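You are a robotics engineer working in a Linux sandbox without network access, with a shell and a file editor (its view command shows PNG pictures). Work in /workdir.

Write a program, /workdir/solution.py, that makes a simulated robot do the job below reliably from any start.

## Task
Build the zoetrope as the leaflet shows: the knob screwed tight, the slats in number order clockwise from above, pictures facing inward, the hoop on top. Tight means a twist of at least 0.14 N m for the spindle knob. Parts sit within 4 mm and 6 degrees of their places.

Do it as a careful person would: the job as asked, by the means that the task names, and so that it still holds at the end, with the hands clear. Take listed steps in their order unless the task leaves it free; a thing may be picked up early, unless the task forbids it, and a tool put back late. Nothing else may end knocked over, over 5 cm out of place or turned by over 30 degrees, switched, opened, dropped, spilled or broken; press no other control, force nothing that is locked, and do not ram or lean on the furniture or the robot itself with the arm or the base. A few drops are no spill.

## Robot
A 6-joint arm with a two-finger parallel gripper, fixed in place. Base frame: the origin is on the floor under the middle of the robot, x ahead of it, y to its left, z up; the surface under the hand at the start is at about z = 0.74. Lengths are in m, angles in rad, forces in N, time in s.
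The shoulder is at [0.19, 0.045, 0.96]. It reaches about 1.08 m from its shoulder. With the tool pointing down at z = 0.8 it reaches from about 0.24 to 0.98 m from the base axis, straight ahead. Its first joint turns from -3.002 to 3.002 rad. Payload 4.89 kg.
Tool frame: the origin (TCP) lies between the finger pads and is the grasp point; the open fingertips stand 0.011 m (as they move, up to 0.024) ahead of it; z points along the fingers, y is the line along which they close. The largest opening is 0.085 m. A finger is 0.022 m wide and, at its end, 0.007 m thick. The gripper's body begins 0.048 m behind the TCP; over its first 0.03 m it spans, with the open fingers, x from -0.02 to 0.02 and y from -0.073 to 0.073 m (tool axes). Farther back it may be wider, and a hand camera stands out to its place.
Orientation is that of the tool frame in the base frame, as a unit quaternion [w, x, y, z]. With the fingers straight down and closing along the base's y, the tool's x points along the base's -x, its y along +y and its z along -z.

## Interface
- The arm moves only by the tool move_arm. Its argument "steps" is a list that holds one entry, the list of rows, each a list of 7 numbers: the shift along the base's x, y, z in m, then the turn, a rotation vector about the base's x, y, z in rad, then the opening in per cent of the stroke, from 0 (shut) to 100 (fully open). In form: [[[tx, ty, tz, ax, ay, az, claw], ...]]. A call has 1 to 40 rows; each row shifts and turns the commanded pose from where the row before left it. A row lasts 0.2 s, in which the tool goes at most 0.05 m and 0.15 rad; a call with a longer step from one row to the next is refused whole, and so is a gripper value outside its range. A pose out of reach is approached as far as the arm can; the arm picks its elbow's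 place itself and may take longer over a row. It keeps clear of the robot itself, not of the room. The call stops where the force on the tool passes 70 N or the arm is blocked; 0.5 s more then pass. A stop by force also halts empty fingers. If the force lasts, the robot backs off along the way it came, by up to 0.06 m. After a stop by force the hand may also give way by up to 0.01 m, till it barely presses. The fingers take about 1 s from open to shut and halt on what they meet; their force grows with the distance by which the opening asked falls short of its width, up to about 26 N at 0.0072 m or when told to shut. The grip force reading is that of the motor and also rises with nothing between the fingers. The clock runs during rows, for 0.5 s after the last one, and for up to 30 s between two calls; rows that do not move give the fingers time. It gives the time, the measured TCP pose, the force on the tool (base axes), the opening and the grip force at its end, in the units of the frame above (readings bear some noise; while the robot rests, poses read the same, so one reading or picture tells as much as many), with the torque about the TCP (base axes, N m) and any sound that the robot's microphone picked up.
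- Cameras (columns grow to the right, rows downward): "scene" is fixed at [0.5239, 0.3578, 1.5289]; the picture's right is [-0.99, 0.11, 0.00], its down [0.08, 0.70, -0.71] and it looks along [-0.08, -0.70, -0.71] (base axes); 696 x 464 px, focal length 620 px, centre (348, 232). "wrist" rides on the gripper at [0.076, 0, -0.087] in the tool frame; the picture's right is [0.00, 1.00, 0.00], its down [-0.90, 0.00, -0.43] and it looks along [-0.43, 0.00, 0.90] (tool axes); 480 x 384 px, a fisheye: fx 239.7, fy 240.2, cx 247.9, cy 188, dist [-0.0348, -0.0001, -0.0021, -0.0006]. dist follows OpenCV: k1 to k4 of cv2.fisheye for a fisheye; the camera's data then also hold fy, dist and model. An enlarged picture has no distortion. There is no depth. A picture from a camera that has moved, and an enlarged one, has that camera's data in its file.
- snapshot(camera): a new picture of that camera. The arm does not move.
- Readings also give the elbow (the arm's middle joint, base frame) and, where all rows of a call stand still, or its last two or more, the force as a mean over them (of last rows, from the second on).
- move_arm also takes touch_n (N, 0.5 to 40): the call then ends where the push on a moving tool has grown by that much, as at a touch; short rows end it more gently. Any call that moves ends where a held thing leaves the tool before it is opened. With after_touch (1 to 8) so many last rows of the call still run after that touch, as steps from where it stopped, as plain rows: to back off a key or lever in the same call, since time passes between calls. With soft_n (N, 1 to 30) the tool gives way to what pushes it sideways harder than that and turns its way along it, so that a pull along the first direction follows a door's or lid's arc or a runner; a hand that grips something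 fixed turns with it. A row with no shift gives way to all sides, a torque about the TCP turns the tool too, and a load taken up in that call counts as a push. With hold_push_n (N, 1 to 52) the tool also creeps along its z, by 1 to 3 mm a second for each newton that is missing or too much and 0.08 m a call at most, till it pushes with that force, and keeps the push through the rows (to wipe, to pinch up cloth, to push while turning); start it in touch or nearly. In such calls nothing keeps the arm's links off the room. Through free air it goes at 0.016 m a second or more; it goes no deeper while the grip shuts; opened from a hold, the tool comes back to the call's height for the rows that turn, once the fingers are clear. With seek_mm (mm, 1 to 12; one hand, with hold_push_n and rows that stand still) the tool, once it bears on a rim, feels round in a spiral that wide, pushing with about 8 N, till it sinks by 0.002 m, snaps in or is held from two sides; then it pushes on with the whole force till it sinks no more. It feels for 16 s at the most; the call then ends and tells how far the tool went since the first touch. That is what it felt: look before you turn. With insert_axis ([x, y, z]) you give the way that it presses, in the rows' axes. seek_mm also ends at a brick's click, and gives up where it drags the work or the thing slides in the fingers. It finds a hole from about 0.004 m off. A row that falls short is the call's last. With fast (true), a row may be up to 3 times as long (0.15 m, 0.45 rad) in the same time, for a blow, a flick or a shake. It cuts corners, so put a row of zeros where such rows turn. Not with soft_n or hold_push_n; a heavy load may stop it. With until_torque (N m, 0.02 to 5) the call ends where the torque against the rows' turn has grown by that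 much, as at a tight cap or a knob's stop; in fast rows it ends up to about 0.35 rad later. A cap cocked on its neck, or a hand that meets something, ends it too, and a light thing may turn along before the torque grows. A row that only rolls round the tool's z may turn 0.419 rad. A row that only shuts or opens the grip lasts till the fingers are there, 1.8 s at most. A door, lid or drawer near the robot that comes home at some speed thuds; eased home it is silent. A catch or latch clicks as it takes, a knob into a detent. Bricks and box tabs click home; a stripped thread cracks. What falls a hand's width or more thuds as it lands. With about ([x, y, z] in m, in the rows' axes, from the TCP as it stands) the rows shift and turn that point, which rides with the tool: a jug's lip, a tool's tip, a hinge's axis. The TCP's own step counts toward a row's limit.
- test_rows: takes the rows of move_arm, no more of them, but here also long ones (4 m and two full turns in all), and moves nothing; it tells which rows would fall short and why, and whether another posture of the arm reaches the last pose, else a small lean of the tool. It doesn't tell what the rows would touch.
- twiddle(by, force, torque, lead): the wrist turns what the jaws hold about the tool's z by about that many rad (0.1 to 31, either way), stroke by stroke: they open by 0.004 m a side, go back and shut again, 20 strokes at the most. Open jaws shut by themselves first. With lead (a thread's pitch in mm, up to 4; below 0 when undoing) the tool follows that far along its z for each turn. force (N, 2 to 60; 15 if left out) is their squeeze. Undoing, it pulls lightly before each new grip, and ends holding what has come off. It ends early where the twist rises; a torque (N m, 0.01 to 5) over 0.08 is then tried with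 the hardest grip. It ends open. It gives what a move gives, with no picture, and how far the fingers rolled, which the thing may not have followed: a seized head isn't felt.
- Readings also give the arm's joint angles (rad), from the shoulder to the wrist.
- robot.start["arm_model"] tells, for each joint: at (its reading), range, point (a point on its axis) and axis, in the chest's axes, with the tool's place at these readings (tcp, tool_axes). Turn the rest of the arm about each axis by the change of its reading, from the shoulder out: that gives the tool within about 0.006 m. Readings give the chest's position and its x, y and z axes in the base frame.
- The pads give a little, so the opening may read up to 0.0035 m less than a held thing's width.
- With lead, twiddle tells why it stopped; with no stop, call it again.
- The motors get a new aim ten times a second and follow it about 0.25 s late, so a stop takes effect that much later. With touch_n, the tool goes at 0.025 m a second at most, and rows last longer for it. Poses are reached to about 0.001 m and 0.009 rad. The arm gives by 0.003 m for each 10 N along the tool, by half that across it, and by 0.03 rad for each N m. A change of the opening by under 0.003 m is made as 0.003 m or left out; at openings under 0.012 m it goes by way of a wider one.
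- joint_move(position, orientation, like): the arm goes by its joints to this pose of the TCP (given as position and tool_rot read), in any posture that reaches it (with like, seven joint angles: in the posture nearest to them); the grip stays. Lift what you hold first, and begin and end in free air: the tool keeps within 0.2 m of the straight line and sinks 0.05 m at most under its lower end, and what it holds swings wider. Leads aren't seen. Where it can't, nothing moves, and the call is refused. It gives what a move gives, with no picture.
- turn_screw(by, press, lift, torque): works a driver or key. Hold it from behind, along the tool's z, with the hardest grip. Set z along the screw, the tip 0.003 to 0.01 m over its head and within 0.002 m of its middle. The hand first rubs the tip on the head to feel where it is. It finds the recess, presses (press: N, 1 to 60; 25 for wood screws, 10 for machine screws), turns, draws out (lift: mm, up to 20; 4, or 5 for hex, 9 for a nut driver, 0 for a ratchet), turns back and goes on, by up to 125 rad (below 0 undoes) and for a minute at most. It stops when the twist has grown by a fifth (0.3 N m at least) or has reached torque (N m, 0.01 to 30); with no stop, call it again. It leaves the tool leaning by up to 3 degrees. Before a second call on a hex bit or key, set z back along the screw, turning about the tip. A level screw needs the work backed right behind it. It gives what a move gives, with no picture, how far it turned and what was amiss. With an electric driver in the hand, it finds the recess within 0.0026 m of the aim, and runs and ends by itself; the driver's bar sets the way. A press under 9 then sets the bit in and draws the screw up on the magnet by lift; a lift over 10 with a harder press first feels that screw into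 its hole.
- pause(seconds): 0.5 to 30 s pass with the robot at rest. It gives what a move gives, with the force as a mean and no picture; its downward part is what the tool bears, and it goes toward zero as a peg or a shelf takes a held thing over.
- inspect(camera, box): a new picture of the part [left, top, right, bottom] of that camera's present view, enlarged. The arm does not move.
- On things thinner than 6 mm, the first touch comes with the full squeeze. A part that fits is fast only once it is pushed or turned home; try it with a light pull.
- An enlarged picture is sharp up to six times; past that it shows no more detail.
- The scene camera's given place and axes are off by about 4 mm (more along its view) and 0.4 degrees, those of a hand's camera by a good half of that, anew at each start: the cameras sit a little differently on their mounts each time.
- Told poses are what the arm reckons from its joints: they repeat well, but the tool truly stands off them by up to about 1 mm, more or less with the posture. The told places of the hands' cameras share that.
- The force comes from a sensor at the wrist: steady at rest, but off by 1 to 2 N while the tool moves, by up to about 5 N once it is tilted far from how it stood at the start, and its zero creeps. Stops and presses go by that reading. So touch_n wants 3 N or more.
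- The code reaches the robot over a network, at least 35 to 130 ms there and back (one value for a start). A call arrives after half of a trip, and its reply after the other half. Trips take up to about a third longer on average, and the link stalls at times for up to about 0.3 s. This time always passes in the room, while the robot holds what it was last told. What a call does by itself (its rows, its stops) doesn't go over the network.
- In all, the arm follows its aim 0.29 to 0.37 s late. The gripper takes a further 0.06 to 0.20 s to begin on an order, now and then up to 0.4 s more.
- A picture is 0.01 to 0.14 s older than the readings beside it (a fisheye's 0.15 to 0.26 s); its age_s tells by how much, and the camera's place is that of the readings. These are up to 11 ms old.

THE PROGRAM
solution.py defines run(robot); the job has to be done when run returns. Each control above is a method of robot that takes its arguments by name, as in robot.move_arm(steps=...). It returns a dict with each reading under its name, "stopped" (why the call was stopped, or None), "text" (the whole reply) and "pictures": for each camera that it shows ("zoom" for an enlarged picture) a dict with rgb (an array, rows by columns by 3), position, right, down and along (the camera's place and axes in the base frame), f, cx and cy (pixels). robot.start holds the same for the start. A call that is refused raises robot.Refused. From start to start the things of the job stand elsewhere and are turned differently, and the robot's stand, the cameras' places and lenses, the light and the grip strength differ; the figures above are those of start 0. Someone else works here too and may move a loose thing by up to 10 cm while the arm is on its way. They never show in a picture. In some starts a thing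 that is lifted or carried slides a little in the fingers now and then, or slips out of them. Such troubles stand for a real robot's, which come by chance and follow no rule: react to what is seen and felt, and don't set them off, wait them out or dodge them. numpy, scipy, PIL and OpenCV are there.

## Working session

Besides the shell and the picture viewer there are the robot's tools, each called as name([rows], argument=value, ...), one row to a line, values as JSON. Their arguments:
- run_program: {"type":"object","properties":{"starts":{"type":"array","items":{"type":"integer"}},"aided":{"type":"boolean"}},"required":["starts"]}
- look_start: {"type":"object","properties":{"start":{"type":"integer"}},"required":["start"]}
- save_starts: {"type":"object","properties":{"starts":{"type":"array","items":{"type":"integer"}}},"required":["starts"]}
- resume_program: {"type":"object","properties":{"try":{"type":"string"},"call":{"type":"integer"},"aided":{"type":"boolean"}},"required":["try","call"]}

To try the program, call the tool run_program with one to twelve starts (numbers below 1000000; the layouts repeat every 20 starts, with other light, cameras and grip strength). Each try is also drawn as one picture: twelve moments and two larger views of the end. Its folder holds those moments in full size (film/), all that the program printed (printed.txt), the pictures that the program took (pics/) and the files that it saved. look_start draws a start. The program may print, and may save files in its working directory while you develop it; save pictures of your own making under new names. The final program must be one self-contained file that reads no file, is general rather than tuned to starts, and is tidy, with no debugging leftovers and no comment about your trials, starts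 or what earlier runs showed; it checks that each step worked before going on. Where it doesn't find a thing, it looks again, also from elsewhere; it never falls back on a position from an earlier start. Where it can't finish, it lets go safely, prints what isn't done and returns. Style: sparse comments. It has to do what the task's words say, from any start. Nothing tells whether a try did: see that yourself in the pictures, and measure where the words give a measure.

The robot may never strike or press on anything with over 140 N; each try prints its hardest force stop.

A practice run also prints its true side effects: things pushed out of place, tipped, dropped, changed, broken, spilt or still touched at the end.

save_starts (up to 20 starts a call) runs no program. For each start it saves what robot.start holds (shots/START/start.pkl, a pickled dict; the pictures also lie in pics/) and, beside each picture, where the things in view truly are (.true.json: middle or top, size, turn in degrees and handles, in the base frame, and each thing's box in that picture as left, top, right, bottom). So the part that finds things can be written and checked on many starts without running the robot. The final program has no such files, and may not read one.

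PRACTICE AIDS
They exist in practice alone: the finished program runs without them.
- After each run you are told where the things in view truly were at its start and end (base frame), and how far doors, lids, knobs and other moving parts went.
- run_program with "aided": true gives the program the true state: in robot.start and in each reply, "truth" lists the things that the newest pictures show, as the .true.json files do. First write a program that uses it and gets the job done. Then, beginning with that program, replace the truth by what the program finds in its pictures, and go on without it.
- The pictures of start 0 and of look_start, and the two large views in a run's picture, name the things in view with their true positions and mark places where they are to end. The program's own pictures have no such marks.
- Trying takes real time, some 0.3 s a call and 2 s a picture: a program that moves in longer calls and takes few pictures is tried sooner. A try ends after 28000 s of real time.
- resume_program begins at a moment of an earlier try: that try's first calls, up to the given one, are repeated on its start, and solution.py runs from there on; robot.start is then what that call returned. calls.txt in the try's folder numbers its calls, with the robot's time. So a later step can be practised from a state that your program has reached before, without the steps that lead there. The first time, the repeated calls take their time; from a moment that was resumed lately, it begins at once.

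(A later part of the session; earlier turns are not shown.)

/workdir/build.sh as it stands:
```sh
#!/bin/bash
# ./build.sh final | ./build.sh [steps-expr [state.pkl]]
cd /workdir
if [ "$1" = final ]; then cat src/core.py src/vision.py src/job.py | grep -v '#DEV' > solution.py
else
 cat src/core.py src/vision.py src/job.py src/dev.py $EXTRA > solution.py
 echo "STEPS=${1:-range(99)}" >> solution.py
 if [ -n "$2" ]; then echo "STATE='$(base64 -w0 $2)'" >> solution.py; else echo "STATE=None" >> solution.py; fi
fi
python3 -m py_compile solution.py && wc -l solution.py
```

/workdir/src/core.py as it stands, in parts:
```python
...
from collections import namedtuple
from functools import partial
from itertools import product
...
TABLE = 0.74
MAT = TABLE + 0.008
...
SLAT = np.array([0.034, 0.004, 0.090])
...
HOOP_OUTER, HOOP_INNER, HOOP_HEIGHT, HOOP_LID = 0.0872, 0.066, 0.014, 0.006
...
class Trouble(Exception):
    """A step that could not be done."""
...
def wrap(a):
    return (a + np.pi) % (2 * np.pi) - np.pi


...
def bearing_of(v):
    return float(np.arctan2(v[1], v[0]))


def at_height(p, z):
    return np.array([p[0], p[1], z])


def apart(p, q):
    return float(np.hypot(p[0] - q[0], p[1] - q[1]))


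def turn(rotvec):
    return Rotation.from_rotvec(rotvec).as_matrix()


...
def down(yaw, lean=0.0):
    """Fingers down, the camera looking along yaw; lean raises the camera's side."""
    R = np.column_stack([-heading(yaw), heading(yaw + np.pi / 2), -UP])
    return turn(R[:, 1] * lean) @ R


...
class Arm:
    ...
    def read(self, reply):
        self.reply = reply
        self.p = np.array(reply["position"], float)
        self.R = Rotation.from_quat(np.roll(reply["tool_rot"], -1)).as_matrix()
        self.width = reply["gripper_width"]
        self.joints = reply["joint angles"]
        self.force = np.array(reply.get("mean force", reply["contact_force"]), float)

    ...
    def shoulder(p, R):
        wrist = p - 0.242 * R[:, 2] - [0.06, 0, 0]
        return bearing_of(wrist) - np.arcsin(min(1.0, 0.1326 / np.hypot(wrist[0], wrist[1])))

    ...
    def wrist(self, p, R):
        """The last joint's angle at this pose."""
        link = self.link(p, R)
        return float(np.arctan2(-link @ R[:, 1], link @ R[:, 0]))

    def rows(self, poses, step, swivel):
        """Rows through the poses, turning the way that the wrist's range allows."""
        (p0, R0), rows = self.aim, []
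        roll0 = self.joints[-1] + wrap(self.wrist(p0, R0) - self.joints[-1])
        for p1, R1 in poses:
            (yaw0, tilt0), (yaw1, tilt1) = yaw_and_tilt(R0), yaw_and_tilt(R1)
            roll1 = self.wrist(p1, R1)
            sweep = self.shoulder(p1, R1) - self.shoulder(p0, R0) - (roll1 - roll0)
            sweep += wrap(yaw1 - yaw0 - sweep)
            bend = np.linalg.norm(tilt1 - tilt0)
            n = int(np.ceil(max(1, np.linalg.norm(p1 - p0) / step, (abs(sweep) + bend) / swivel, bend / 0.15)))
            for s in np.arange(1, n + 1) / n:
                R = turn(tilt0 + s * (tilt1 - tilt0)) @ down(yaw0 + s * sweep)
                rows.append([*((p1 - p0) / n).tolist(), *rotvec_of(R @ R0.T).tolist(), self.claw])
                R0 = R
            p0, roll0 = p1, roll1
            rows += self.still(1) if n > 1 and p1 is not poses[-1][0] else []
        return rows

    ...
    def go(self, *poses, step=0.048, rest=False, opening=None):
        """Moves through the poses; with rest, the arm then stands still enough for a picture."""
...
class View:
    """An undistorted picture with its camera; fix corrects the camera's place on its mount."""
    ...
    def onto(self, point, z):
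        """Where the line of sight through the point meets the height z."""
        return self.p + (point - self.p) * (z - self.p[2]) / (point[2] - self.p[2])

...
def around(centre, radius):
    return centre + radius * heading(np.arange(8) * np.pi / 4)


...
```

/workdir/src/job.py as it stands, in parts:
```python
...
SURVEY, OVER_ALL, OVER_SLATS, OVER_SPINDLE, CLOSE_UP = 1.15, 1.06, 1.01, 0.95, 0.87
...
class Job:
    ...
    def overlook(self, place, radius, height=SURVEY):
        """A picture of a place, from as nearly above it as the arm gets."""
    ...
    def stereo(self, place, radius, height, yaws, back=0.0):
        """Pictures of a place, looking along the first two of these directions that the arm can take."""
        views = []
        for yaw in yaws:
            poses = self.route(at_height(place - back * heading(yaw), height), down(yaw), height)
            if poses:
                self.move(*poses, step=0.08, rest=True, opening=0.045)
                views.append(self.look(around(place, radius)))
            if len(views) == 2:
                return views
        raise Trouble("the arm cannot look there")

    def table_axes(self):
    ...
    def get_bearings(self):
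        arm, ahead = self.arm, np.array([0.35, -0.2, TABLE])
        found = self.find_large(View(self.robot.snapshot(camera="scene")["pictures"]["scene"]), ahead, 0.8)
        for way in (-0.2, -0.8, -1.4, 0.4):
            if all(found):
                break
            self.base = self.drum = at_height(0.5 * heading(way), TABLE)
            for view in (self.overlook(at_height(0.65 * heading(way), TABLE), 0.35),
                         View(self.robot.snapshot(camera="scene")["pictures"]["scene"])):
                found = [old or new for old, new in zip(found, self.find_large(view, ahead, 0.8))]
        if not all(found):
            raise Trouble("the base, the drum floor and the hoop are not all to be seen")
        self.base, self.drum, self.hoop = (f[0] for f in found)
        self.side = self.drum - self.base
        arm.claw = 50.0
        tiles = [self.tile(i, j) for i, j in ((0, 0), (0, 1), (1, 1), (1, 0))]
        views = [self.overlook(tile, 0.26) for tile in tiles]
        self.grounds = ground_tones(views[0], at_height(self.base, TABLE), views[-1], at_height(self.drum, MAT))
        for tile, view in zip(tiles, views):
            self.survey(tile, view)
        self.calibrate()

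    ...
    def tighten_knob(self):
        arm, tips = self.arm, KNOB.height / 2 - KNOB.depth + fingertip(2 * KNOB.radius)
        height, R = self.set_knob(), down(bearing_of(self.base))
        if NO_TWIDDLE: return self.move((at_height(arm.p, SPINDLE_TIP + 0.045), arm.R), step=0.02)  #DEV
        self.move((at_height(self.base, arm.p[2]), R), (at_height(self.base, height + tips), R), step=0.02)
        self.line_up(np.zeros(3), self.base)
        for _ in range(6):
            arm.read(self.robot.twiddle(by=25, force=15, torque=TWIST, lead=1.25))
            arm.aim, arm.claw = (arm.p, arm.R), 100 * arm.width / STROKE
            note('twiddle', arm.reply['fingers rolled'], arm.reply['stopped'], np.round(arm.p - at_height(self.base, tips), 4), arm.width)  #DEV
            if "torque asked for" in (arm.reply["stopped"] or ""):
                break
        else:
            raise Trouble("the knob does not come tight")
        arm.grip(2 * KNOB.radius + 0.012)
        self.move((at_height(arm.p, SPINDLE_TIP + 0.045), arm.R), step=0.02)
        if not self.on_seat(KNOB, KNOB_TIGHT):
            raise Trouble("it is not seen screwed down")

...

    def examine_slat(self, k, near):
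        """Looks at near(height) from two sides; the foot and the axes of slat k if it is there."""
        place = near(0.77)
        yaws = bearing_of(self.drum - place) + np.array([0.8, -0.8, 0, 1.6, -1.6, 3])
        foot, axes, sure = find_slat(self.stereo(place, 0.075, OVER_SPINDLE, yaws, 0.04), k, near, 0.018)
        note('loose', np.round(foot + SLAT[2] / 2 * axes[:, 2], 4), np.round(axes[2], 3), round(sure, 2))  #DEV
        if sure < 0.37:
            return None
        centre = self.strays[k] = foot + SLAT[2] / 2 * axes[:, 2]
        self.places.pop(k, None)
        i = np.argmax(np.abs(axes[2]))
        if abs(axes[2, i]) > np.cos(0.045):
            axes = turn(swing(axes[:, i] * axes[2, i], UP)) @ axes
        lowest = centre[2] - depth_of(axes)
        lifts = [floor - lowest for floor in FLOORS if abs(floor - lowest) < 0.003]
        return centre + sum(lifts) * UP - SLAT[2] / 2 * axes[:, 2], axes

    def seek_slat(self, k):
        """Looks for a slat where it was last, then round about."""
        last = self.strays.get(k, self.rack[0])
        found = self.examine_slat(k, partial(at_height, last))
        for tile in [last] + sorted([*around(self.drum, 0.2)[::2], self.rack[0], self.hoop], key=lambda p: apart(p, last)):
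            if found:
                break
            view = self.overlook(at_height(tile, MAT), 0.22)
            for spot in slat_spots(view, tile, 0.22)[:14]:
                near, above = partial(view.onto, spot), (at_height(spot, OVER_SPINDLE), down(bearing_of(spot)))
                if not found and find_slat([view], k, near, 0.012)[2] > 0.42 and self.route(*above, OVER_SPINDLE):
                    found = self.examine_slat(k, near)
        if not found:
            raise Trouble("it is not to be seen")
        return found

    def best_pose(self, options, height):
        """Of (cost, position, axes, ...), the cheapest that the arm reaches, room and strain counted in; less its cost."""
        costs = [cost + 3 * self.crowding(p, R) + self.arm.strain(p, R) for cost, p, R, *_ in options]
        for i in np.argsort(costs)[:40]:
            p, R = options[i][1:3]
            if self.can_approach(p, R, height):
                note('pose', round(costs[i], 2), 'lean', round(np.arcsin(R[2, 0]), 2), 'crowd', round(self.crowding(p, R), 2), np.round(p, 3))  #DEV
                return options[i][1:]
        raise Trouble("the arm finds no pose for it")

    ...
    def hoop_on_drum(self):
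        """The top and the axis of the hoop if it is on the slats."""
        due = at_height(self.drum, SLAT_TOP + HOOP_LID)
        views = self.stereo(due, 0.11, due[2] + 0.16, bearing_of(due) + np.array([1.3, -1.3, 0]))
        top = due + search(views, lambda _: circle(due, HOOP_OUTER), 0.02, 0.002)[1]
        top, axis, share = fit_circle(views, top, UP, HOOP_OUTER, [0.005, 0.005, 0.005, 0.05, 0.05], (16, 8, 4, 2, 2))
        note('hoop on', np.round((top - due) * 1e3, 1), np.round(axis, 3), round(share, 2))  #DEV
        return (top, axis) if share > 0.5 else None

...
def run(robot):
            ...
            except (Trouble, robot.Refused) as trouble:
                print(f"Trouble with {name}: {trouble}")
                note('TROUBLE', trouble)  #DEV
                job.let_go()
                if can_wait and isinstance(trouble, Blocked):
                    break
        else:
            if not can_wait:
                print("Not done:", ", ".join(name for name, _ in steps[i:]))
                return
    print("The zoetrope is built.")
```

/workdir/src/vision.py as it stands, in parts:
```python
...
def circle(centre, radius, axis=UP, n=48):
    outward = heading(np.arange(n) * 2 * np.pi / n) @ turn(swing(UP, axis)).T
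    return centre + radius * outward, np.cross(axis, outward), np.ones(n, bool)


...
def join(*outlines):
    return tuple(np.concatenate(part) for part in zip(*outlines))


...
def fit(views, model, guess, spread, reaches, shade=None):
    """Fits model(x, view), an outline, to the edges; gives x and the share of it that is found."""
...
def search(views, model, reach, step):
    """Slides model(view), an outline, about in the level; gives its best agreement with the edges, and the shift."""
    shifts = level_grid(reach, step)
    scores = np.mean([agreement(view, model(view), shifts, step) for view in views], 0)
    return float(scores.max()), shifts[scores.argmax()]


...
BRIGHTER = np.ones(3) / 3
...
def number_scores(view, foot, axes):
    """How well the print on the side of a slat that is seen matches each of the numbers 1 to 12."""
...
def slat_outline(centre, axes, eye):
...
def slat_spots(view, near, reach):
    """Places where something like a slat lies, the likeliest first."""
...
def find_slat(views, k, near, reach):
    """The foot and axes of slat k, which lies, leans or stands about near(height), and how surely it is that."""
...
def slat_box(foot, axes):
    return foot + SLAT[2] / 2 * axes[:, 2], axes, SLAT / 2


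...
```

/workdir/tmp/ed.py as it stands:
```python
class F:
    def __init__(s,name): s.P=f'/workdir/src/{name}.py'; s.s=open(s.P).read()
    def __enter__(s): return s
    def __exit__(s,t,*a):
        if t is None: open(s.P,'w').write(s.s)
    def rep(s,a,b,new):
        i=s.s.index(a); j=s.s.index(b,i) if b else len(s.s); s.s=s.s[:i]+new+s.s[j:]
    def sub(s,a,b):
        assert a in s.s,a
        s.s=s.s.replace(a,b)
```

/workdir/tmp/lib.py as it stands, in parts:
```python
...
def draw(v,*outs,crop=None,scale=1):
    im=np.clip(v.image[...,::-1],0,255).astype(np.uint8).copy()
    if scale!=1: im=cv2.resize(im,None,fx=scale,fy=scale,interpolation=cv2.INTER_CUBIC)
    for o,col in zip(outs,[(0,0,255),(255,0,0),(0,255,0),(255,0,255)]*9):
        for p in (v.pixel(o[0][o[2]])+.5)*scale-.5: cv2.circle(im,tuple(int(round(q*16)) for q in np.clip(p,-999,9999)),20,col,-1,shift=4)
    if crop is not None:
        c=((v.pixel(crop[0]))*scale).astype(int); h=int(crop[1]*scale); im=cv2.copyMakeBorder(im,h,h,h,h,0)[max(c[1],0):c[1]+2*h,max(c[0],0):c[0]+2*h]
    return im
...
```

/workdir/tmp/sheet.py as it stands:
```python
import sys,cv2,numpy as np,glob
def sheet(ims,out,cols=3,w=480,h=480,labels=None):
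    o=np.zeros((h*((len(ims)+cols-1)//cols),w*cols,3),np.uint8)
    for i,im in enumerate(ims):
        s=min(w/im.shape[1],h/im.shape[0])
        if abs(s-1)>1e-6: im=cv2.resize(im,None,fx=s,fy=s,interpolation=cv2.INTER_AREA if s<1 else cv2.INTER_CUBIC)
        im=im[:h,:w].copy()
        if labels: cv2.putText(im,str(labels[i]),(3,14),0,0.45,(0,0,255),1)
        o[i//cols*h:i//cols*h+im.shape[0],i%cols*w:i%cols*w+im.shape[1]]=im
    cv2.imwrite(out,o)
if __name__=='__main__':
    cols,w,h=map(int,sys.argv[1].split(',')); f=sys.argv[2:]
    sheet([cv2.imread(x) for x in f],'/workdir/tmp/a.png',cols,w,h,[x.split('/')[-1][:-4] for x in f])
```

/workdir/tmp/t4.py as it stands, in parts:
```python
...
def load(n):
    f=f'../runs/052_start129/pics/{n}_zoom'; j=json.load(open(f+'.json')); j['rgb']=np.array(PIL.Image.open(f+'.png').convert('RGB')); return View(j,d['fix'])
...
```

```bash
cd /workdir/tmp; python3 - <<'E'
from lib import *
for s in sorted(int(os.path.basename(d)) for d in glob.glob('../shots/*')):
    d=pickle.load(open(f'../shots/{s}/start.pkl','rb')); print(s,np.round(d['position'],2),np.round(d['tool_rot'],2),np.round(d['joint angles'],2),np.round(d['elbow'],2))
print(d['arm_model'])
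E
```

```text
0 [ 0.38 -0.5   0.99] [0. 0. 1. 0.] [-1.23  0.27  0.    1.65  1.92  1.57 -1.24] [ 0.1  -0.11  1.37]
1 [ 0.46 -0.13  1.06] [0. 0. 1. 0.] [-0.65 -0.21  0.    1.96  1.75  1.57 -0.65] [-0.01  0.06  1.38]
2 [ 0.41 -0.41  1.05] [0. 0. 1. 0.] [-1.12  0.09  0.    1.72  1.8   1.57 -1.12] [ 0.08 -0.03  1.38]
3 [ 0.57 -0.29  1.04] [-0.  0.  1.  0.] [-0.76  0.21  0.    1.59  1.8   1.57 -0.76] [ 0.13 -0.05  1.38]
4 [ 0.12 -0.45  1.08] [0. 0. 1. 0.] [-1.75 -0.12  0.    1.84  1.72  1.57 -1.75] [0.08 0.05 1.38]
5 [ 0.36 -0.24  1.04] [0. 0. 1. 0.] [-1.03 -0.29  0.    2.08  1.8   1.57 -1.03] [0.   0.11 1.37]
6 [-0.06 -0.59  1.09] [0. 0. 1. 0.] [-1.99  0.22  0.    1.46  1.68  1.57 -1.99] [ 0.03 -0.09  1.38]
7 [-0.02 -0.49  1.04] [0. 0. 1. 0.] [-2.    0.    0.    1.85  1.85  1.57 -1.99] [ 0.07 -0.    1.38]
8 [ 0.38 -0.39  0.99] [ 0.  0.  1. -0.] [-1.15  0.07  0.    1.91  1.98  1.57 -1.15] [ 0.08 -0.02  1.38]
9 [ 0.07 -0.47  1.06] [0. 0. 1. 0.] [-1.84 -0.08  0.    1.87  1.79  1.57 -1.84] [0.08 0.03 1.38]
10 [ 0.21 -0.41  1.04] [0. 0. 1. 0.] [-1.53 -0.16  0.    1.98  1.82  1.57 -1.53] [0.06 0.07 1.38]
11 [0.54 0.15 1.07] [ 0. -0.  1.  0.] [ 0.03 -0.    0.    1.76  1.75  1.57  0.03] [0.06 0.01 1.39]
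12 [ 0.51 -0.31  1.05] [0. 0. 1. 0.] [-0.85  0.1   0.    1.7   1.8   1.57 -0.85] [ 0.09 -0.03  1.38]
13 [ 0.39 -0.28  1.06] [-0.  0.  1.  0.] [-1.02 -0.17  0.    1.93  1.77  1.57 -1.02] [0.03 0.06 1.38]
14 [ 0.39 -0.27  1.08] [ 0. -0.  1.  0.] [-1.   -0.18  0.    1.9   1.72  1.57 -1.  ] [0.02 0.07 1.38]
15 [ 0.46 -0.39  1.02] [0. 0. 1. 0.] [-1.02  0.15  0.    1.71  1.86  1.57 -1.02] [ 0.1  -0.05  1.38]
16 [ 0.16 -0.61  1.05] [0. 0. 1. 0.] [-1.63  0.29  0.    1.48  1.78  1.57 -1.63] [ 0.06 -0.12  1.37]
17 [-0.04 -0.56  1.01] [0. 0. 1. 0.] [-1.98  0.19  0.    1.7   1.89  1.57 -1.98] [ 0.03 -0.08  1.38]
18 [ 0.04 -0.57  1.04] [0. 0. 1. 0.] [-1.85  0.18  0.    1.64  1.82  1.57 -1.85] [ 0.04 -0.08  1.38]
19 [ 0.07 -0.61  1.05] [0. 0. 1. 0.] [-1.77  0.26  0.    1.51  1.78  1.57 -1.77] [ 0.05 -0.11  1.37]
89 [-0.12 -0.37  1.09] [0. 0. 1. 0.] [ 1.44 -1.61  0.    1.44 -0.16  1.57  1.44] [-0.   -0.42  0.94]
200 [ 0.1 -0.5  1. ] [0. 0. 1. 0.] [-1.75  0.05  0.    1.89  1.94  1.57 -1.75] [ 0.06 -0.02  1.38]
201 [ 0.09 -0.61  1.03] [0. 0. 1. 0.] [-1.74  0.29  0.    1.54  1.83  1.57 -1.74] [ 0.05 -0.12  1.37]
202 [ 0.46 -0.22  1.02] [ 0. -0.  1. -0.] [-0.8  -0.08  0.    1.97  1.89  1.57 -0.8 ] [0.04 0.03 1.38]
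203 [-0.11 -0.37  1.09] [0. 0. 1. 0.] [ 1.47 -1.61  0.    1.44 -0.16  1.57  1.47] [ 0.01 -0.42  0.94]
204 [ 0.04 -0.6   1.08] [0. 0. 1. 0.] [-1.82  0.23  0.    1.48  1.72  1.57 -1.82] [ 0.04 -0.1   1.37]
205 [ 0.42 -0.42  1.  ] [0. 0. 1. 0.] [-1.11  0.15  0.    1.78  1.93  1.57 -1.11] [ 0.09 -0.06  1.38]
206 [ 0.32 -0.47  1.04] [0. 0. 1. 0.] [-1.32  0.1   0.    1.73  1.83  1.57 -1.32] [ 0.08 -0.04  1.38]
207 [ 0.43 -0.25  1.08] [0. 0. 1. 0.] [-0.89 -0.14  0.    1.86  1.72  1.57 -0.89] [0.03 0.05 1.38]
209 [ 0.09 -0.44  1.04] [-0.  0.  1. -0.] [-1.8  -0.13  0.    1.97  1.84  1.57 -1.8 ] [0.08 0.05 1.38]
211 [ 0.52 -0.28  1.02] [ 0. -0.  1.  0.] [-0.78  0.12  0.    1.76  1.88  1.57 -0.79] [ 0.1  -0.03  1.38]
214 [ 0.04 -0.61  1.02] [0. 0. 1. 0.] [-1.83  0.3   0.    1.56  1.85  1.57 -1.83] [ 0.04 -0.12  1.37]
215 [ 0.02 -0.58  0.98] [0. 0. 1. 0.] [-1.88  0.25  0.    1.7   1.95  1.57 -1.88] [ 0.03 -0.1   1.37]
217 [ 0.38 -0.42  1.04] [-0.  0.  1.  0.] [-1.17  0.06  0.    1.76  1.82  1.57 -1.17] [ 0.08 -0.02  1.38]
225 [ 0.19 -0.59  1.02] [0. 0. 1. 0.] [-1.57  0.26  0.    1.59  1.85  1.57 -1.57] [ 0.07 -0.11  1.37]
229 [-0.13 -0.36  1.09] [0. 0. 1. 0.] [ 1.42 -1.6   0.    1.44 -0.17  1.57  1.42] [-0.01 -0.42  0.95]
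235 [ 0.18 -0.43  1.09] [ 0.  0.  1. -0.] [-1.6  -0.16  0.    1.86  1.7   1.57 -1.6 ] [0.07 0.07 1.38]
249 [-0.09 -0.77  1.03] [ 0.  0.  1. -0.] [-1.93  0.72  0.    0.88  1.6   1.57 -1.93] [-0.03 -0.27  1.28]
269 [ 0.38 -0.26  1.03] [0. 0. 1. 0.] [-1.02 -0.22  0.    2.07  1.84  1.57 -1.02] [0.02 0.08 1.37]
289 [-0.09 -0.77  0.96] [0. 0. 1. 0.] [-1.93  0.74  0.    1.01  1.75  1.57 -1.93] [-0.04 -0.27  1.27]
{'at': [-1.93103, 0.74438, 0.0, 1.00705, 1.75161, 1.57062, -1.93086], 'range': [[-2.96706, 2.96706], [-1.65806, 1.95477], [0.0, 0.0], [0.03491, 2.86234], [-1.15192, 4.76475], [-2.96706, 2.96706], [-3.05433, 3.05433]], 'point': [[0.06, 0.0, 0.0], [0.1891, -0.0486, 0.0], [0.1891, -0.0486, 0.0], [-0.0349, -0.2719, 0.3126], [-0.1708, -0.6328, 0.2422], [-0.052, -0.6776, 0.2422], [-0.0872, -0.7712, 0.1422]], 'axis': [[0.0, 0.0, 1.0], [0.9358, -0.3524, 0.0], [0.0, 0.0, 0.0], [0.9358, -0.3524, 0.0], [-0.9358, 0.3524, 0.0], [0.3524, 0.9358, -0.0002], [0.0, -0.0002, -1.0]], 'slides': [False, False, False, False, False, False, False], 'tcp': [-0.0872, -0.7712, 0.0002], 'tool_axes': [[-1.0, 0.0001, 0.0], [0.0001, 1.0, -0.0002], [0.0, -0.0002, -1.0]]}
```

```bash
cd /workdir; cat > src/x_t.py <<'E'
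def run(robot):
    arm=Arm(robot)
    def jm(p,yaw,like):
        R=down(yaw); q=np.roll(Rotation.from_matrix(R).as_quat(),1).tolist()
        try:
            r=robot.joint_move(position=list(map(float,p)),orientation=q,like=like); arm.read(r); arm.aim=arm.p,arm.R
            print('OK',p,np.round(arm.joints,2),r['clock'],r['stopped'],r['text'][-200:]); return True
        except robot.Refused as e: print('no',p,str(e)[:230]); return False
    print(robot.test_rows(steps=[[[0,0,.05,0,0,0,100]]*10])['text'][:300])
    for p in ([.3,-.4,1.15],[.05,-.45,1.1],[.45,-.1,1.15],[.3,-.3,1.3],[.1,-.35,1.35],[.3,0,1.35]):
        q1=Arm.shoulder(np.array(p),down(0))
        if jm(p,0.,[q1,0,0,1.7,1.7,1.57,q1]): break
E
EXTRA=src/x_t.py ./build.sh; cd tmp;  python3 - <<'E'
from lib import *
ims=[cv2.resize(cv2.imread(f'../runs/054_start82/pics/{n}_zoom.png'),(330,330)) for n in (523,527,542,545,548,551,554,558,561,564)]
cv2.imwrite('a.png',np.vstack([np.hstack(ims[:5]),np.hstack(ims[5:])]))
E
```

```text
1950 solution.py
```

run_program(starts=[89], aided=true)

```text
start 89: the program ran to its end; ended at 6 s after 7 calls; force stops 0; side effects: none; picture: runs/056_start89/film.png
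truly, at the start (base frame, m): wooden column middle [0.499, -0.441, 0.763], turned 103.0 degrees; brass collar middle [0.623, -0.247, 0.752], turned -70.0 degrees; ball bearing middle [0.614, -0.408, 0.744], turned -8.0 degrees; drum floor middle [0.439, -0.24, 0.762], turned 49.0 degrees; brass collar middle [0.196, -0.37, 0.744], turned 76.0 degrees; picture slat middle [0.133, -0.762, 0.793], turned -132.0 degrees; picture slat middle [0.122, -0.692, 0.793], turned -132.0 degrees; picture slat middle [0.073, -0.829, 0.793], turned -132.0 degrees; picture slat middle [0.002, -0.826, 0.793], turned -132.0 degrees; picture slat middle [0.062, -0.759, 0.793], turned -132.0 degrees; picture slat middle [0.103, -0.796, 0.793], turned -132.0 degrees; picture slat middle [0.152, -0.658, 0.793], turned -132.0 degrees; picture slat middle [0.163, -0.728, 0.793], turned -132.0 degrees; picture slat middle [0.032, -0.793, 0.793], turned -132.0 degrees; picture slat middle [0.043, -0.863, 0.793], turned -132.0 degrees; picture slat middle [0.092, -0.725, 0.793], turned -132.0 degrees
truly, at the end (base frame, m): wooden column middle [0.499, -0.441, 0.763], turned 103.0 degrees; brass collar middle [0.623, -0.247, 0.752], turned -70.0 degrees; ball bearing middle [0.614, -0.408, 0.744], turned -8.0 degrees; drum floor middle [0.439, -0.24, 0.762], turned 49.0 degrees; brass collar middle [0.196, -0.37, 0.744], turned 76.0 degrees; picture slat middle [0.133, -0.762, 0.793], turned -132.0 degrees; picture slat middle [0.122, -0.692, 0.793], turned -132.0 degrees; picture slat middle [0.073, -0.829, 0.793], turned -132.0 degrees; picture slat middle [0.002, -0.826, 0.793], turned -132.0 degrees; picture slat middle [0.062, -0.759, 0.793], turned -132.0 degrees; picture slat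 middle [0.103, -0.796, 0.793], turned -132.0 degrees; picture slat middle [0.152, -0.658, 0.793], turned -132.0 degrees; picture slat middle [0.163, -0.728, 0.793], turned -132.0 degrees; picture slat middle [0.032, -0.793, 0.793], turned -132.0 degrees; picture slat middle [0.043, -0.863, 0.793], turned -132.0 degrees; picture slat middle [0.092, -0.725, 0.793], turned -132.0 degrees
would fall short: row 6, 7, 8, 9, 10 (row 6: the arm would meet the robot's body; short by 0.03 m and 0.0 rad; no clear posture reaches the last pose from here)
no [0.3, -0.4, 1.15] it found no way there; nothing moved
no [0.05, -0.45, 1.1] it found no way there; nothing moved
no [0.45, -0.1, 1.15] it found no way there; nothing moved
no [0.3, -0.3, 1.3] it found no way there; nothing moved
no [0.1, -0.35, 1.35] it found no way there; nothing moved
OK [0.3, 0, 1.35] [-0.59 -0.48  0.    1.34  0.86  1.57 -0.59] 6.4 None 
joint angles: [-0.588, -0.482, 0.0, 1.342, 0.859, 1.574, -0.592]
elbow: [-0.0999, 0.1149, 1.337]
chest position: [-0.0, 0.0001, 0.9599]
chest axes: [[1.0, 0.0, 0.0], [0.0, 1.0, 0.0], [0.0, 0.0, 1.0]]
```

View /workdir/tmp/a.png

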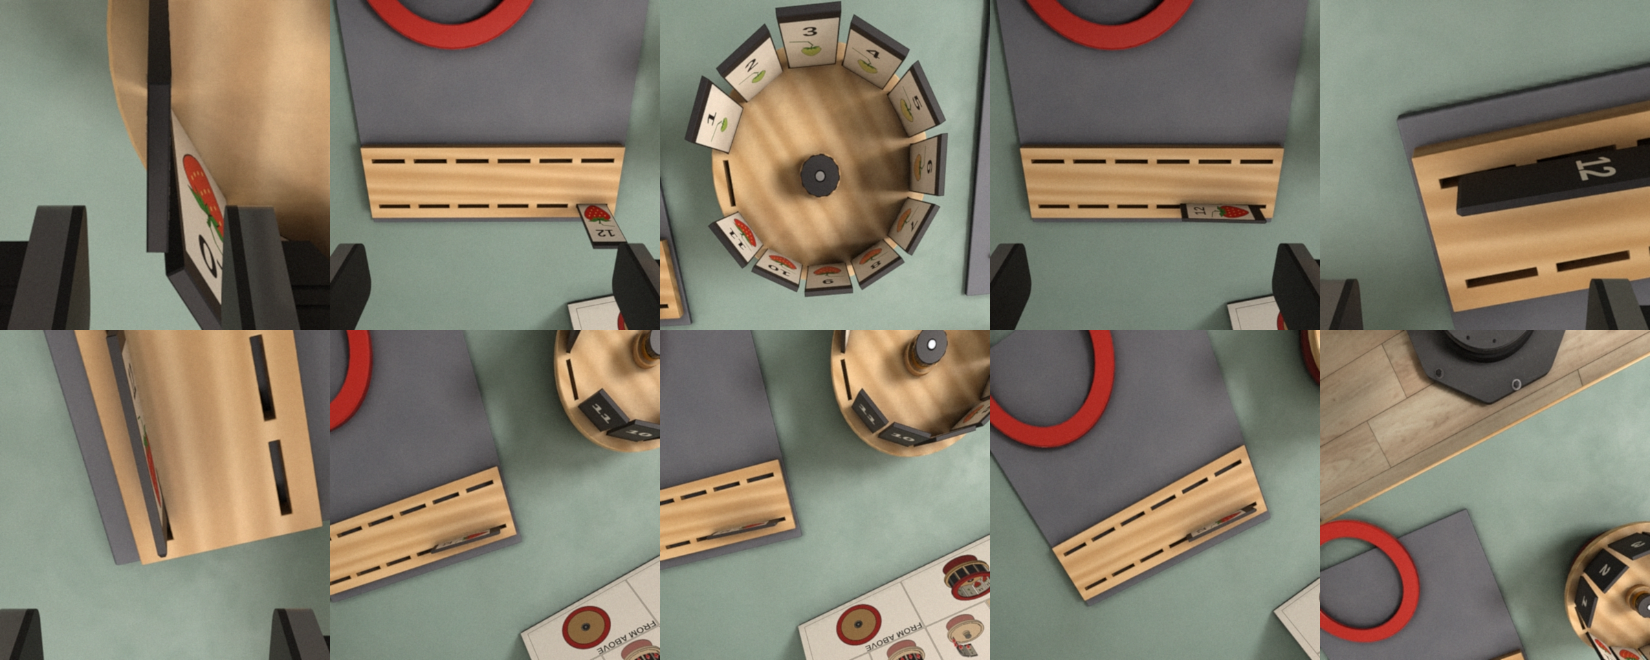

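```bash
cd /workdir/tmp; cat > t4.py <<'E'
from lib import *
note=lambda *a:None
def load(n):
    f=f'../runs/054_start82/pics/{n}_zoom'; j=json.load(open(f+'.json')); j['rgb']=np.array(PIL.Image.open(f+'.png').convert('RGB')); return View(j)
true=np.array([0.28,-0.69,0.779]); last=np.array([.306,-.666,.8])
def show(r): return np.round((r[0]+.045*r[1][:,2]-true)*1e3,1),np.round(r[1][2],2),round(r[2],2)
vs=[load(548),load(551)]
for near,reach in ((last,.018),(last,.036),(last,.05),(true,.018)):
    t=time.time(); print(reach,*show(find_slat(vs,11,partial(at_height,near),reach)),round(time.time()-t,1))
    for v in vs: print('   single',*show(find_slat([v],11,partial(at_height,near),reach)))
for n in (545,548,551,554,558,561):
    v=load(n); s=slat_spots(v,last,0.22)[:14]; d=[round(apart(v.onto(p,.779),true),3) for p in s]; p=s[np.argmin(d)]
    print(n,np.argmin(d),min(d),*show(find_slat([v],11,partial(v.onto,p),0.012)))
E
python3 t4.py; sed -n 29,92p ../src/vision.py
```

```text
0.018 [ 20.1   6.5 -34.6] [ 0.99 -0.07 -0.09] 0.11 1.7
   single [ 29.3   4.8 -32.3] [-0.13 -0.97 -0.18] 0.15
   single [14.  10.3 14.9] [ 0.16 -0.09 -0.98] 0.15
0.036 [ 1.4 -3.   2.7] [ 1.   -0.02  0.  ] 0.36 2.0
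   single [47.2  1.9 12.7] [0.28 0.34 0.9 ] 0.19
   single [-0.9 -1.4 32.2] [ 0.14  0.13 -0.98] 0.13
0.05 [ 1.3 -3.   2.7] [ 1.   -0.02  0.  ] 0.35 2.1
   single [ 31.3 -17.9   4.9] [-0.26  0.47  0.84] 0.14
   single [  6.6  -2.4 -14.1] [ 1.   -0.08 -0.02] 0.11
0.018 [ 1.4 -3.1  2.7] [ 1.   -0.02 -0.  ] 0.33 1.7
   single [ 18.5 -12.5  21.4] [ 0.05 -0.38  0.92] 0.22
   single [  7.5  -2.6 -21.7] [ 1.   -0.08 -0.03] 0.13
545 0 0.007 [ 2.8 -5.2 -4. ] [1.   0.03 0.03] 0.77
548 1 0.031 [ -9.2  37.4 -11.8] [ 0.06 -1.    0.02] 0.14
551 0 0.008 [  0.7  -7.3 -12.8] [-0.99  0.08 -0.08] 0.17
554 2 0.021 [ 20.5   8.7 -16.3] [-1.   -0.02  0.04] 0.22
558 1 0.007 [24.2 29.  85.9] [0.1  0.09 0.99] 0.29
561 4 0.033 [-23.3 -37.6   3.1] [-0.11  0.48 -0.87] 0.28
def normals_in(view, points, tangents):
    at = view.pixel(points)
    along = unit(view.pixel(points + 1e-4 * tangents) - at)
    return at, along[..., ::-1] * [-1, 1]


def trace(view, outline, reach, shade):
    """The strongest edge across each point of an outline; shade is the change of colour outward."""
    at, normals = normals_in(view, *outline[:2])
    steps = np.arange(-reach - 1, reach + 1.01, 0.5)
    profile = view.sample(at[:, None] + normals[:, None] * steps[:, None])
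    slope = profile[:, 2:] - profile[:, :-2]
    slope = np.linalg.norm(slope, axis=-1) / np.sqrt(3) if shade is None else slope @ shade
    peak, rows = np.argmax(slope[:, 1:-1], 1) + 1, np.arange(len(at))
    before, top, after = (slope[rows, peak + k] for k in (-1, 0, 1))
    offset = steps[peak + 1] + np.clip(0.25 * (before - after) / np.minimum(before - 2 * top + after, -1e-6), -0.5, 0.5)
    seen = outline[2] & view.inside(at, reach + 2)
    return at + normals * offset[:, None], normals, seen, seen & (top > 2.5)


def fit(views, model, guess, spread, reaches, shade=None):
    """Fits model(x, view), an outline, to the edges; gives x and the share of it that is found."""
    guess = np.array(guess, float)
    x, stiffness = guess.copy(), (0.5 / np.asarray(spread, float)) ** 2
    for reach in reaches:
        traces = [trace(view, model(x, view), reach, shade) for view in views]
        seen, clear = (np.concatenate([t[k] for t in traces]) for k in (2, 3))

        def misses(y):
            outlines = [model(y, view)[0] for view in views]
            return np.concatenate([((v.pixel(o) - t[0]) * t[1]).sum(1) for v, o, t in zip(views, outlines, traces)])

        first = misses(x)
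        slopes = np.stack([(misses(x + d) - first) / 1e-6 for d in 1e-6 * np.eye(len(x))], 1)
        miss = first
        for scale in np.geomspace(reach, max(0.5, reach / 5), 8):
            weighted = slopes.T * clear / (1 + (miss / scale) ** 2)
            step = -np.linalg.solve(weighted @ slopes + np.diag(stiffness), weighted @ first + stiffness * (x - guess))
            miss = first + slopes @ step
        x += step
    return x, float(np.sum(clear & (np.abs(miss) < 1)) / max(seen.sum(), 0.3 * len(seen)))


def level_grid(reach, step):
    g = np.arange(-round(reach / step), round(reach / step) + 1) * step
    return np.stack(np.meshgrid(g, g, [0.0]), -1).reshape(-1, 3)


def agreement(view, outline, shifts, step):
    """How well the outline follows the picture's edges at each of these shifts."""
    points, tangents, seen = outline
    x, y = normals_in(view, points[seen], tangents[seen])[1].T
    blur = max(1, round(0.5 * step * view.f / np.linalg.norm(points.mean(0) - view.p)))
    pixels = view.pixel(points[seen] + shifts[:, None])
    along = (view.sample(pixels, view.grain(blur)) * np.column_stack([x * x - y * y, 2 * x * y])).sum(-1)
    return (along * view.inside(pixels)).mean(1)


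def search(views, model, reach, step):
    """Slides model(view), an outline, about in the level; gives its best agreement with the edges, and the shift."""
    shifts = level_grid(reach, step)
    scores = np.mean([agreement(view, model(view), shifts, step) for view in views], 0)
    return float(scores.max()), shifts[scores.argmax()]
```

```bash
cd /workdir/tmp; cat >> t4.py <<'E'
E
python3 - <<'E'
src=open('t4.py').read().split("for near,reach")[0]
exec(src)
foot,axes,sure=find_slat(vs,11,partial(at_height,last),.036); c=foot+.045*axes[:,2]
print([np.round(number_scores(v,foot,axes),2) for v in vs])
for vv in ([vs[0]],[vs[1]],vs):
    x,share=fit(vv,lambda x,view: slat_outline(x[:3],turn(x[3:])@axes,view.p),[*c,0,0,0],[.003]*3+[.1]*3,(3,2,2),BRIGHTER); print(share,np.round((x[:3]-c)*1e3,1))
cv2.imwrite('a.png',np.hstack([cv2.resize(draw(v,slat_outline(c,axes,v.p)),(700,700)) for v in vs]))
E
```

```text
[array([0.39, 0.26, 0.24, 0.11, 0.3 , 0.37, 0.17, 0.35, 0.28, 0.4 , 0.61, 0.6 ], dtype=float32), array([0.4 , 0.42, 0.37, 0.19, 0.31, 0.26, 0.26, 0.29, 0.27, 0.29, 0.39, 0.43], dtype=float32)]
0.6666666666666666 [ 0.2 -0.3 -0.2]
0.6666666666666666 [-0.8 -0.7 -0.3]
0.5901639344262295 [-0.  0. -0.]
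```

View /workdir/tmp/a.png

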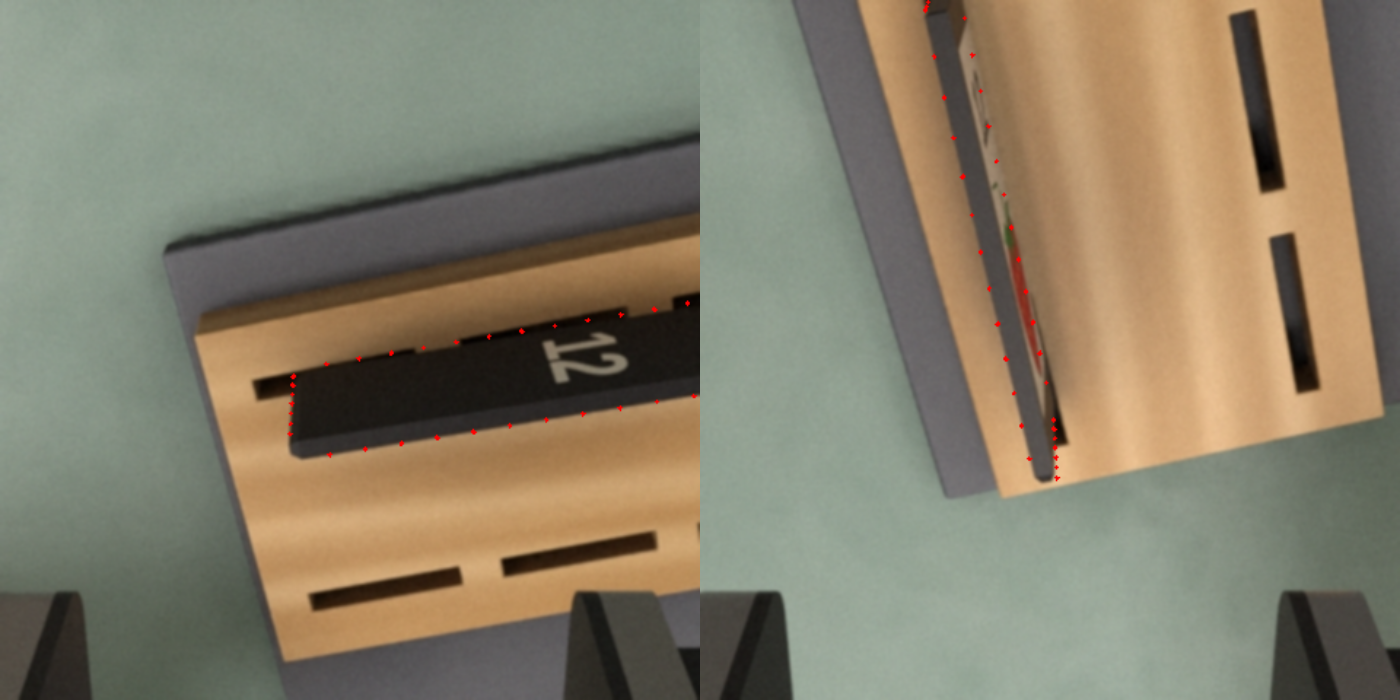

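```bash
cd /workdir/tmp; cat > e.py <<'E'
from ed import F
with F('core') as f:
    f.sub('''    def rows(self, poses, step, swivel):''','''    def usual_joints(self, p, R):
        return [self.shoulder(p, R), 0.1, 0.0, 1.7, 1.5, np.pi / 2, self.wrist(p, R)]

    def unfold(self):
        """Brings the arm into its usual posture, by way of a place high over its shoulder."""
        R = down(0.0)
        for z, y, x in product((1.35, 1.42, 1.28), (0.0, 0.15, -0.15), (0.3, 0.38)):
            if np.abs(np.subtract(self.joints, self.usual_joints(self.p, self.R))).max() < 1.4:
                return
            with suppress(self.robot.Refused):
                self.read(self.robot.joint_move(position=[x, y, z], orientation=[0, 0, 1, 0], like=self.usual_joints(np.array([x, y, z]), R)))
                self.aim = self.p, self.R
                self.go((np.array([0.5, -0.1, 1.15]), R), rest=True)
        raise Trouble("the arm cannot change its posture")

    def rows(self, poses, step, swivel):''')
    f.sub("from functools import","from contextlib import suppress\nfrom functools import")
with F('job') as f:
    f.sub("""        arm, ahead = self.arm, np.array([0.35, -0.2, TABLE])
""","""        arm, ahead = self.arm, np.array([0.35, -0.2, TABLE])
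        arm.unfold()
""")
    f.sub("""            if len(views) == 2:
                return views
        raise Trouble("the arm cannot look there")
""","""            if len(views) == 2:
                break
        return views
""")
    f.rep('''    def examine_slat(self, k, near):''','''        self.places.pop(k, None)
        i = np.argmax''','''    def examine_slat(self, k, near):
        """Looks at near(height) from two sides, and again where that leaves doubt; the foot and the axes of slat k if it is there."""
        yaw = bearing_of(self.drum - near(0.77))
        for spread in (0.8, 0.5):
            views = self.stereo(near(0.77), 0.08, OVER_SPINDLE, yaw + np.array([spread, -spread, 0, 1.6, -1.6, 3]), 0.04)
            if len(views) < 2:
                return None
            foot, axes, sure = max((find_slat(views, k, near, reach) for reach in (0.018, 0.042)), key=lambda found: found[2])
            centre = foot + SLAT[2] / 2 * axes[:, 2]
            note('loose', np.round(centre, 4), np.round(axes[2], 3), round(sure, 2))  #DEV
            if sure < 0.22 or sure > 0.45 and apart(centre, near(centre[2])) < 0.025:
                break
            near = partial(at_height, centre)
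            if abs(axes[2, 1]) < 0.5:
                yaw += wrap(2 * (bearing_of(axes[:, 1]) - yaw)) / 2
        if sure < 0.37:
            return None
        self.strays[k] = centre
''')
    f.rep('''    def seek_slat(self, k):''','''    def best_pose(''','''    def views_round(self, place):
        """Pictures of a place from above and slantwise from chance sides, then of the table farther off; each with its middle."""
        for tile in [place] + sorted([*around(self.drum, 0.2)[::2], self.rack[0], self.hoop], key=lambda p: apart(p, place)):
            middle = at_height(tile, MAT)
            yield self.overlook(middle, 0.22), middle
            if tile is place:
                yaws = self.dice.uniform(0, 2 * np.pi) + np.arange(4) * np.pi / 2
                yield from ((view, middle) for view in self.stereo(middle, 0.17, OVER_ALL, yaws, 0.08))

    def seek_slat(self, k):
        """Looks for a slat where it was last, then round about."""
        last = self.strays.get(k, self.rack[0])
        found = self.examine_slat(k, partial(at_height, last))
        if found:
            return found
        for view, middle in self.views_round(last):
            for spot in slat_spots(view, middle, 0.22)[:12]:
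                foot, axes, sure = find_slat([view], k, partial(view.onto, spot), 0.012)
                found = sure > 0.42 and self.examine_slat(k, partial(view.onto, slat_box(foot, axes)[0]))
                if found:
                    return found
        raise Trouble("it is not to be seen")

''')
    f.sub("""        top = due + search(views, lambda _: circle(due, HOOP_OUTER), 0.02, 0.002)[1]""","""        if not views:
            raise Trouble("the arm cannot look there")
        top = due + search(views, lambda _: circle(due, HOOP_OUTER), 0.02, 0.002)[1]""")
    f.sub("        for _ in range(6):\n            try:","        for _ in range(4 if can_wait else 6):\n            try:")
    f.sub("""", ".join(name for name, _ in steps[i:]))""","""", ".join(dict.fromkeys(name for name, _ in steps[i:])))""")
E
python3 e.py; cd ..; ./build.sh '[0]'
```

```text
1973 solution.py
```

run_program(starts=[203,229], aided=true)

```text
start 203: the program ran to its end; ended at 36 s after 39 calls; force stops 0; side effects: none; picture: runs/057_start203/film.png
truly, at the start (base frame, m): wooden column middle [0.549, -0.419, 0.763], turned -37.0 degrees; brass collar middle [0.678, -0.276, 0.752], turned 135.0 degrees; ball bearing middle [0.695, -0.341, 0.752], turned 174.0 degrees; drum floor middle [0.512, -0.279, 0.762], turned -133.0 degrees; brass collar middle [0.273, -0.45, 0.744], turned -80.0 degrees; picture slat middle [0.25, -0.791, 0.793], turned -135.0 degrees; picture slat middle [0.243, -0.721, 0.793], turned -135.0 degrees; picture slat middle [0.187, -0.855, 0.793], turned -135.0 degrees; picture slat middle [0.116, -0.848, 0.793], turned -135.0 degrees; picture slat middle [0.18, -0.784, 0.793], turned -135.0 degrees; picture slat middle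 [0.218, -0.823, 0.793], turned -135.0 degrees; picture slat middle [0.275, -0.689, 0.793], turned -135.0 degrees; picture slat middle [0.282, -0.76, 0.793], turned -135.0 degrees; picture slat middle [0.148, -0.816, 0.793], turned -135.0 degrees; picture slat middle [0.155, -0.887, 0.793], turned -135.0 degrees; picture slat middle [0.211, -0.753, 0.793], turned -135.0 degrees
truly, at the end (base frame, m): wooden column middle [0.549, -0.419, 0.763], turned -37.0 degrees; brass collar middle [0.678, -0.276, 0.752], turned 135.0 degrees; ball bearing middle [0.695, -0.341, 0.752], turned 174.0 degrees; drum floor middle [0.512, -0.279, 0.762], turned -133.0 degrees; brass collar middle [0.273, -0.45, 0.744], turned -80.0 degrees; picture slat middle [0.25, -0.791, 0.793], turned -135.0 degrees; picture slat middle [0.243, -0.721, 0.793], turned -135.0 degrees; picture slat middle [0.187, -0.855, 0.793], turned -135.0 degrees; picture slat middle [0.116, -0.848, 0.793], turned -135.0 degrees; picture slat middle [0.18, -0.784, 0.793], turned -135.0 degrees; picture slat middle [0.218, -0.823, 0.793], turned -135.0 degrees; picture slat middle [0.275, -0.689, 0.793], turned -135.0 degrees; picture slat middle [0.282, -0.76, 0.793], turned -135.0 degrees; picture slat middle [0.148, -0.816, 0.793], turned -135.0 degrees; picture slat middle [0.155, -0.887, 0.793], turned -135.0 degrees; picture slat middle [0.211, -0.753, 0.793], turned -135.0 degrees
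The zoetrope is built.

start 229: the program ran to its end; ended at 36 s after 33 calls; force stops 0; side effects: none; picture: runs/057_start229/film.png
truly, at the start (base frame, m): wooden column middle [0.499, -0.441, 0.763], turned 103.0 degrees; brass collar middle [0.623, -0.247, 0.752], turned -70.0 degrees; ball bearing middle [0.614, -0.408, 0.744], turned -8.0 degrees; drum floor middle [0.439, -0.24, 0.762], turned 49.0 degrees; brass collar middle [0.196, -0.37, 0.744], turned 76.0 degrees; picture slat middle [0.133, -0.762, 0.793], turned -132.0 degrees; picture slat middle [0.122, -0.692, 0.793], turned -132.0 degrees; picture slat middle [0.073, -0.829, 0.793], turned -132.0 degrees; picture slat middle [0.002, -0.826, 0.793], turned -132.0 degrees; picture slat middle [0.062, -0.759, 0.793], turned -132.0 degrees; picture slat middle [0.103, -0.796, 0.793], turned -132.0 degrees; picture slat middle [0.152, -0.658, 0.793], turned -132.0 degrees; picture slat middle [0.163, -0.728, 0.793], turned -132.0 degrees; picture slat middle [0.032, -0.793, 0.793], turned -132.0 degrees; picture slat middle [0.043, -0.863, 0.793], turned -132.0 degrees; picture slat middle [0.092, -0.725, 0.793], turned -132.0 degrees
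truly, at the end (base frame, m): wooden column middle [0.499, -0.441, 0.763], turned 103.0 degrees; brass collar middle [0.623, -0.247, 0.752], turned -70.0 degrees; ball bearing middle [0.614, -0.408, 0.744], turned -8.0 degrees; drum floor middle [0.439, -0.24, 0.762], turned 49.0 degrees; brass collar middle [0.196, -0.37, 0.744], turned 76.0 degrees; picture slat middle [0.133, -0.762, 0.793], turned -132.0 degrees; picture slat middle [0.122, -0.692, 0.793], turned -132.0 degrees; picture slat middle [0.073, -0.829, 0.793], turned -132.0 degrees; picture slat middle [0.002, -0.826, 0.793], turned -132.0 degrees; picture slat middle [0.062, -0.759, 0.793], turned -132.0 degrees; picture slat middle [0.103, -0.796, 0.793], turned -132.0 degrees; picture slat middle [0.152, -0.658, 0.793], turned -132.0 degrees; picture slat middle [0.163, -0.728, 0.793], turned -132.0 degrees; picture slat middle [0.032, -0.793, 0.793], turned -132.0 degrees; picture slat middle [0.043, -0.863, 0.793], turned -132.0 degrees; picture slat middle [0.092, -0.725, 0.793], turned -132.0 degrees
The zoetrope is built.
```

```bash
cd /workdir; ls runs | tail -2; head -14 runs/*_start203/calls.txt | tr '\n' ';'; head -14 runs/*_start229/calls.txt | tr '\n' ';'; grep -h 'fix\|TROUB\|ASTR\|STOP' runs/*_start2[02][39]/notes.txt | cut -c1-150; grep -n 'snapshot\|inspect' runs/054_start82/calls.txt | sed -n '68,76p' | tr '\n' ';'; sed -n 527,545p runs/054_start82/calls.txt | tr '\n' ';'
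```

```text
057_start203
057_start229
1 4.1 s joint_move;2 6.8 s move_arm;3 6.8 s snapshot;4 7.2 s test_rows;5 9.1 s move_arm;6 9.1 s inspect;7 9.2 s snapshot;8 9.7 s test_rows;9 12.2 s move_arm;10 12.2 s inspect;11 12.3 s snapshot;12 12.9 s test_rows;13 14.8 s move_arm;14 14.9 s inspect;1 3.6 s joint_move;2 6.1 s move_arm;3 6.3 s snapshot;4 6.7 s test_rows;5 8.6 s move_arm;6 8.7 s inspect;7 8.9 s snapshot;8 9.6 s test_rows;9 12.6 s move_arm;10 12.8 s inspect;11 12.9 s test_rows;12 15.0 s move_arm;13 15.2 s inspect;14 15.3 s test_rows;[c39 p15] fix [-0.0001  0.0029  0.0019  0.0004 -0.0035  0.0065] [ 0.368  -0.5167  0.7457] [ 0.5125 -0.2786  0.7637] 0.9282407407407407
[c33 p13] fix [ 0.0019 -0.0006 -0.0025 -0.0003  0.0015 -0.0003] [ 0.2613 -0.4813  0.7457] [ 0.4384 -0.2402  0.7636] 0.9340277777777778
448:448 706.1 s inspect;456:456 717.1 s inspect;459:459 720.0 s inspect;471:471 734.0 s inspect;479:479 745.1 s inspect;482:482 747.8 s inspect;497:497 762.9 s inspect;500:500 765.7 s inspect;503:503 769.5 s inspect;527 866.9 s move_arm;528 867.0 s inspect;529 867.0 s test_rows;530 869.8 s move_arm;531 869.9 s inspect;532 884.5 s test_rows;533 887.7 s move_arm;534 889.1 s move_arm;535 889.2 s inspect;536 905.1 s test_rows;537 906.0 s move_arm;538 906.1 s test_rows;539 908.5 s move_arm;540 908.6 s inspect;541 908.9 s test_rows;542 911.3 s move_arm;543 911.4 s inspect;544 911.5 s test_rows;545 915.0 s move_arm;
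```

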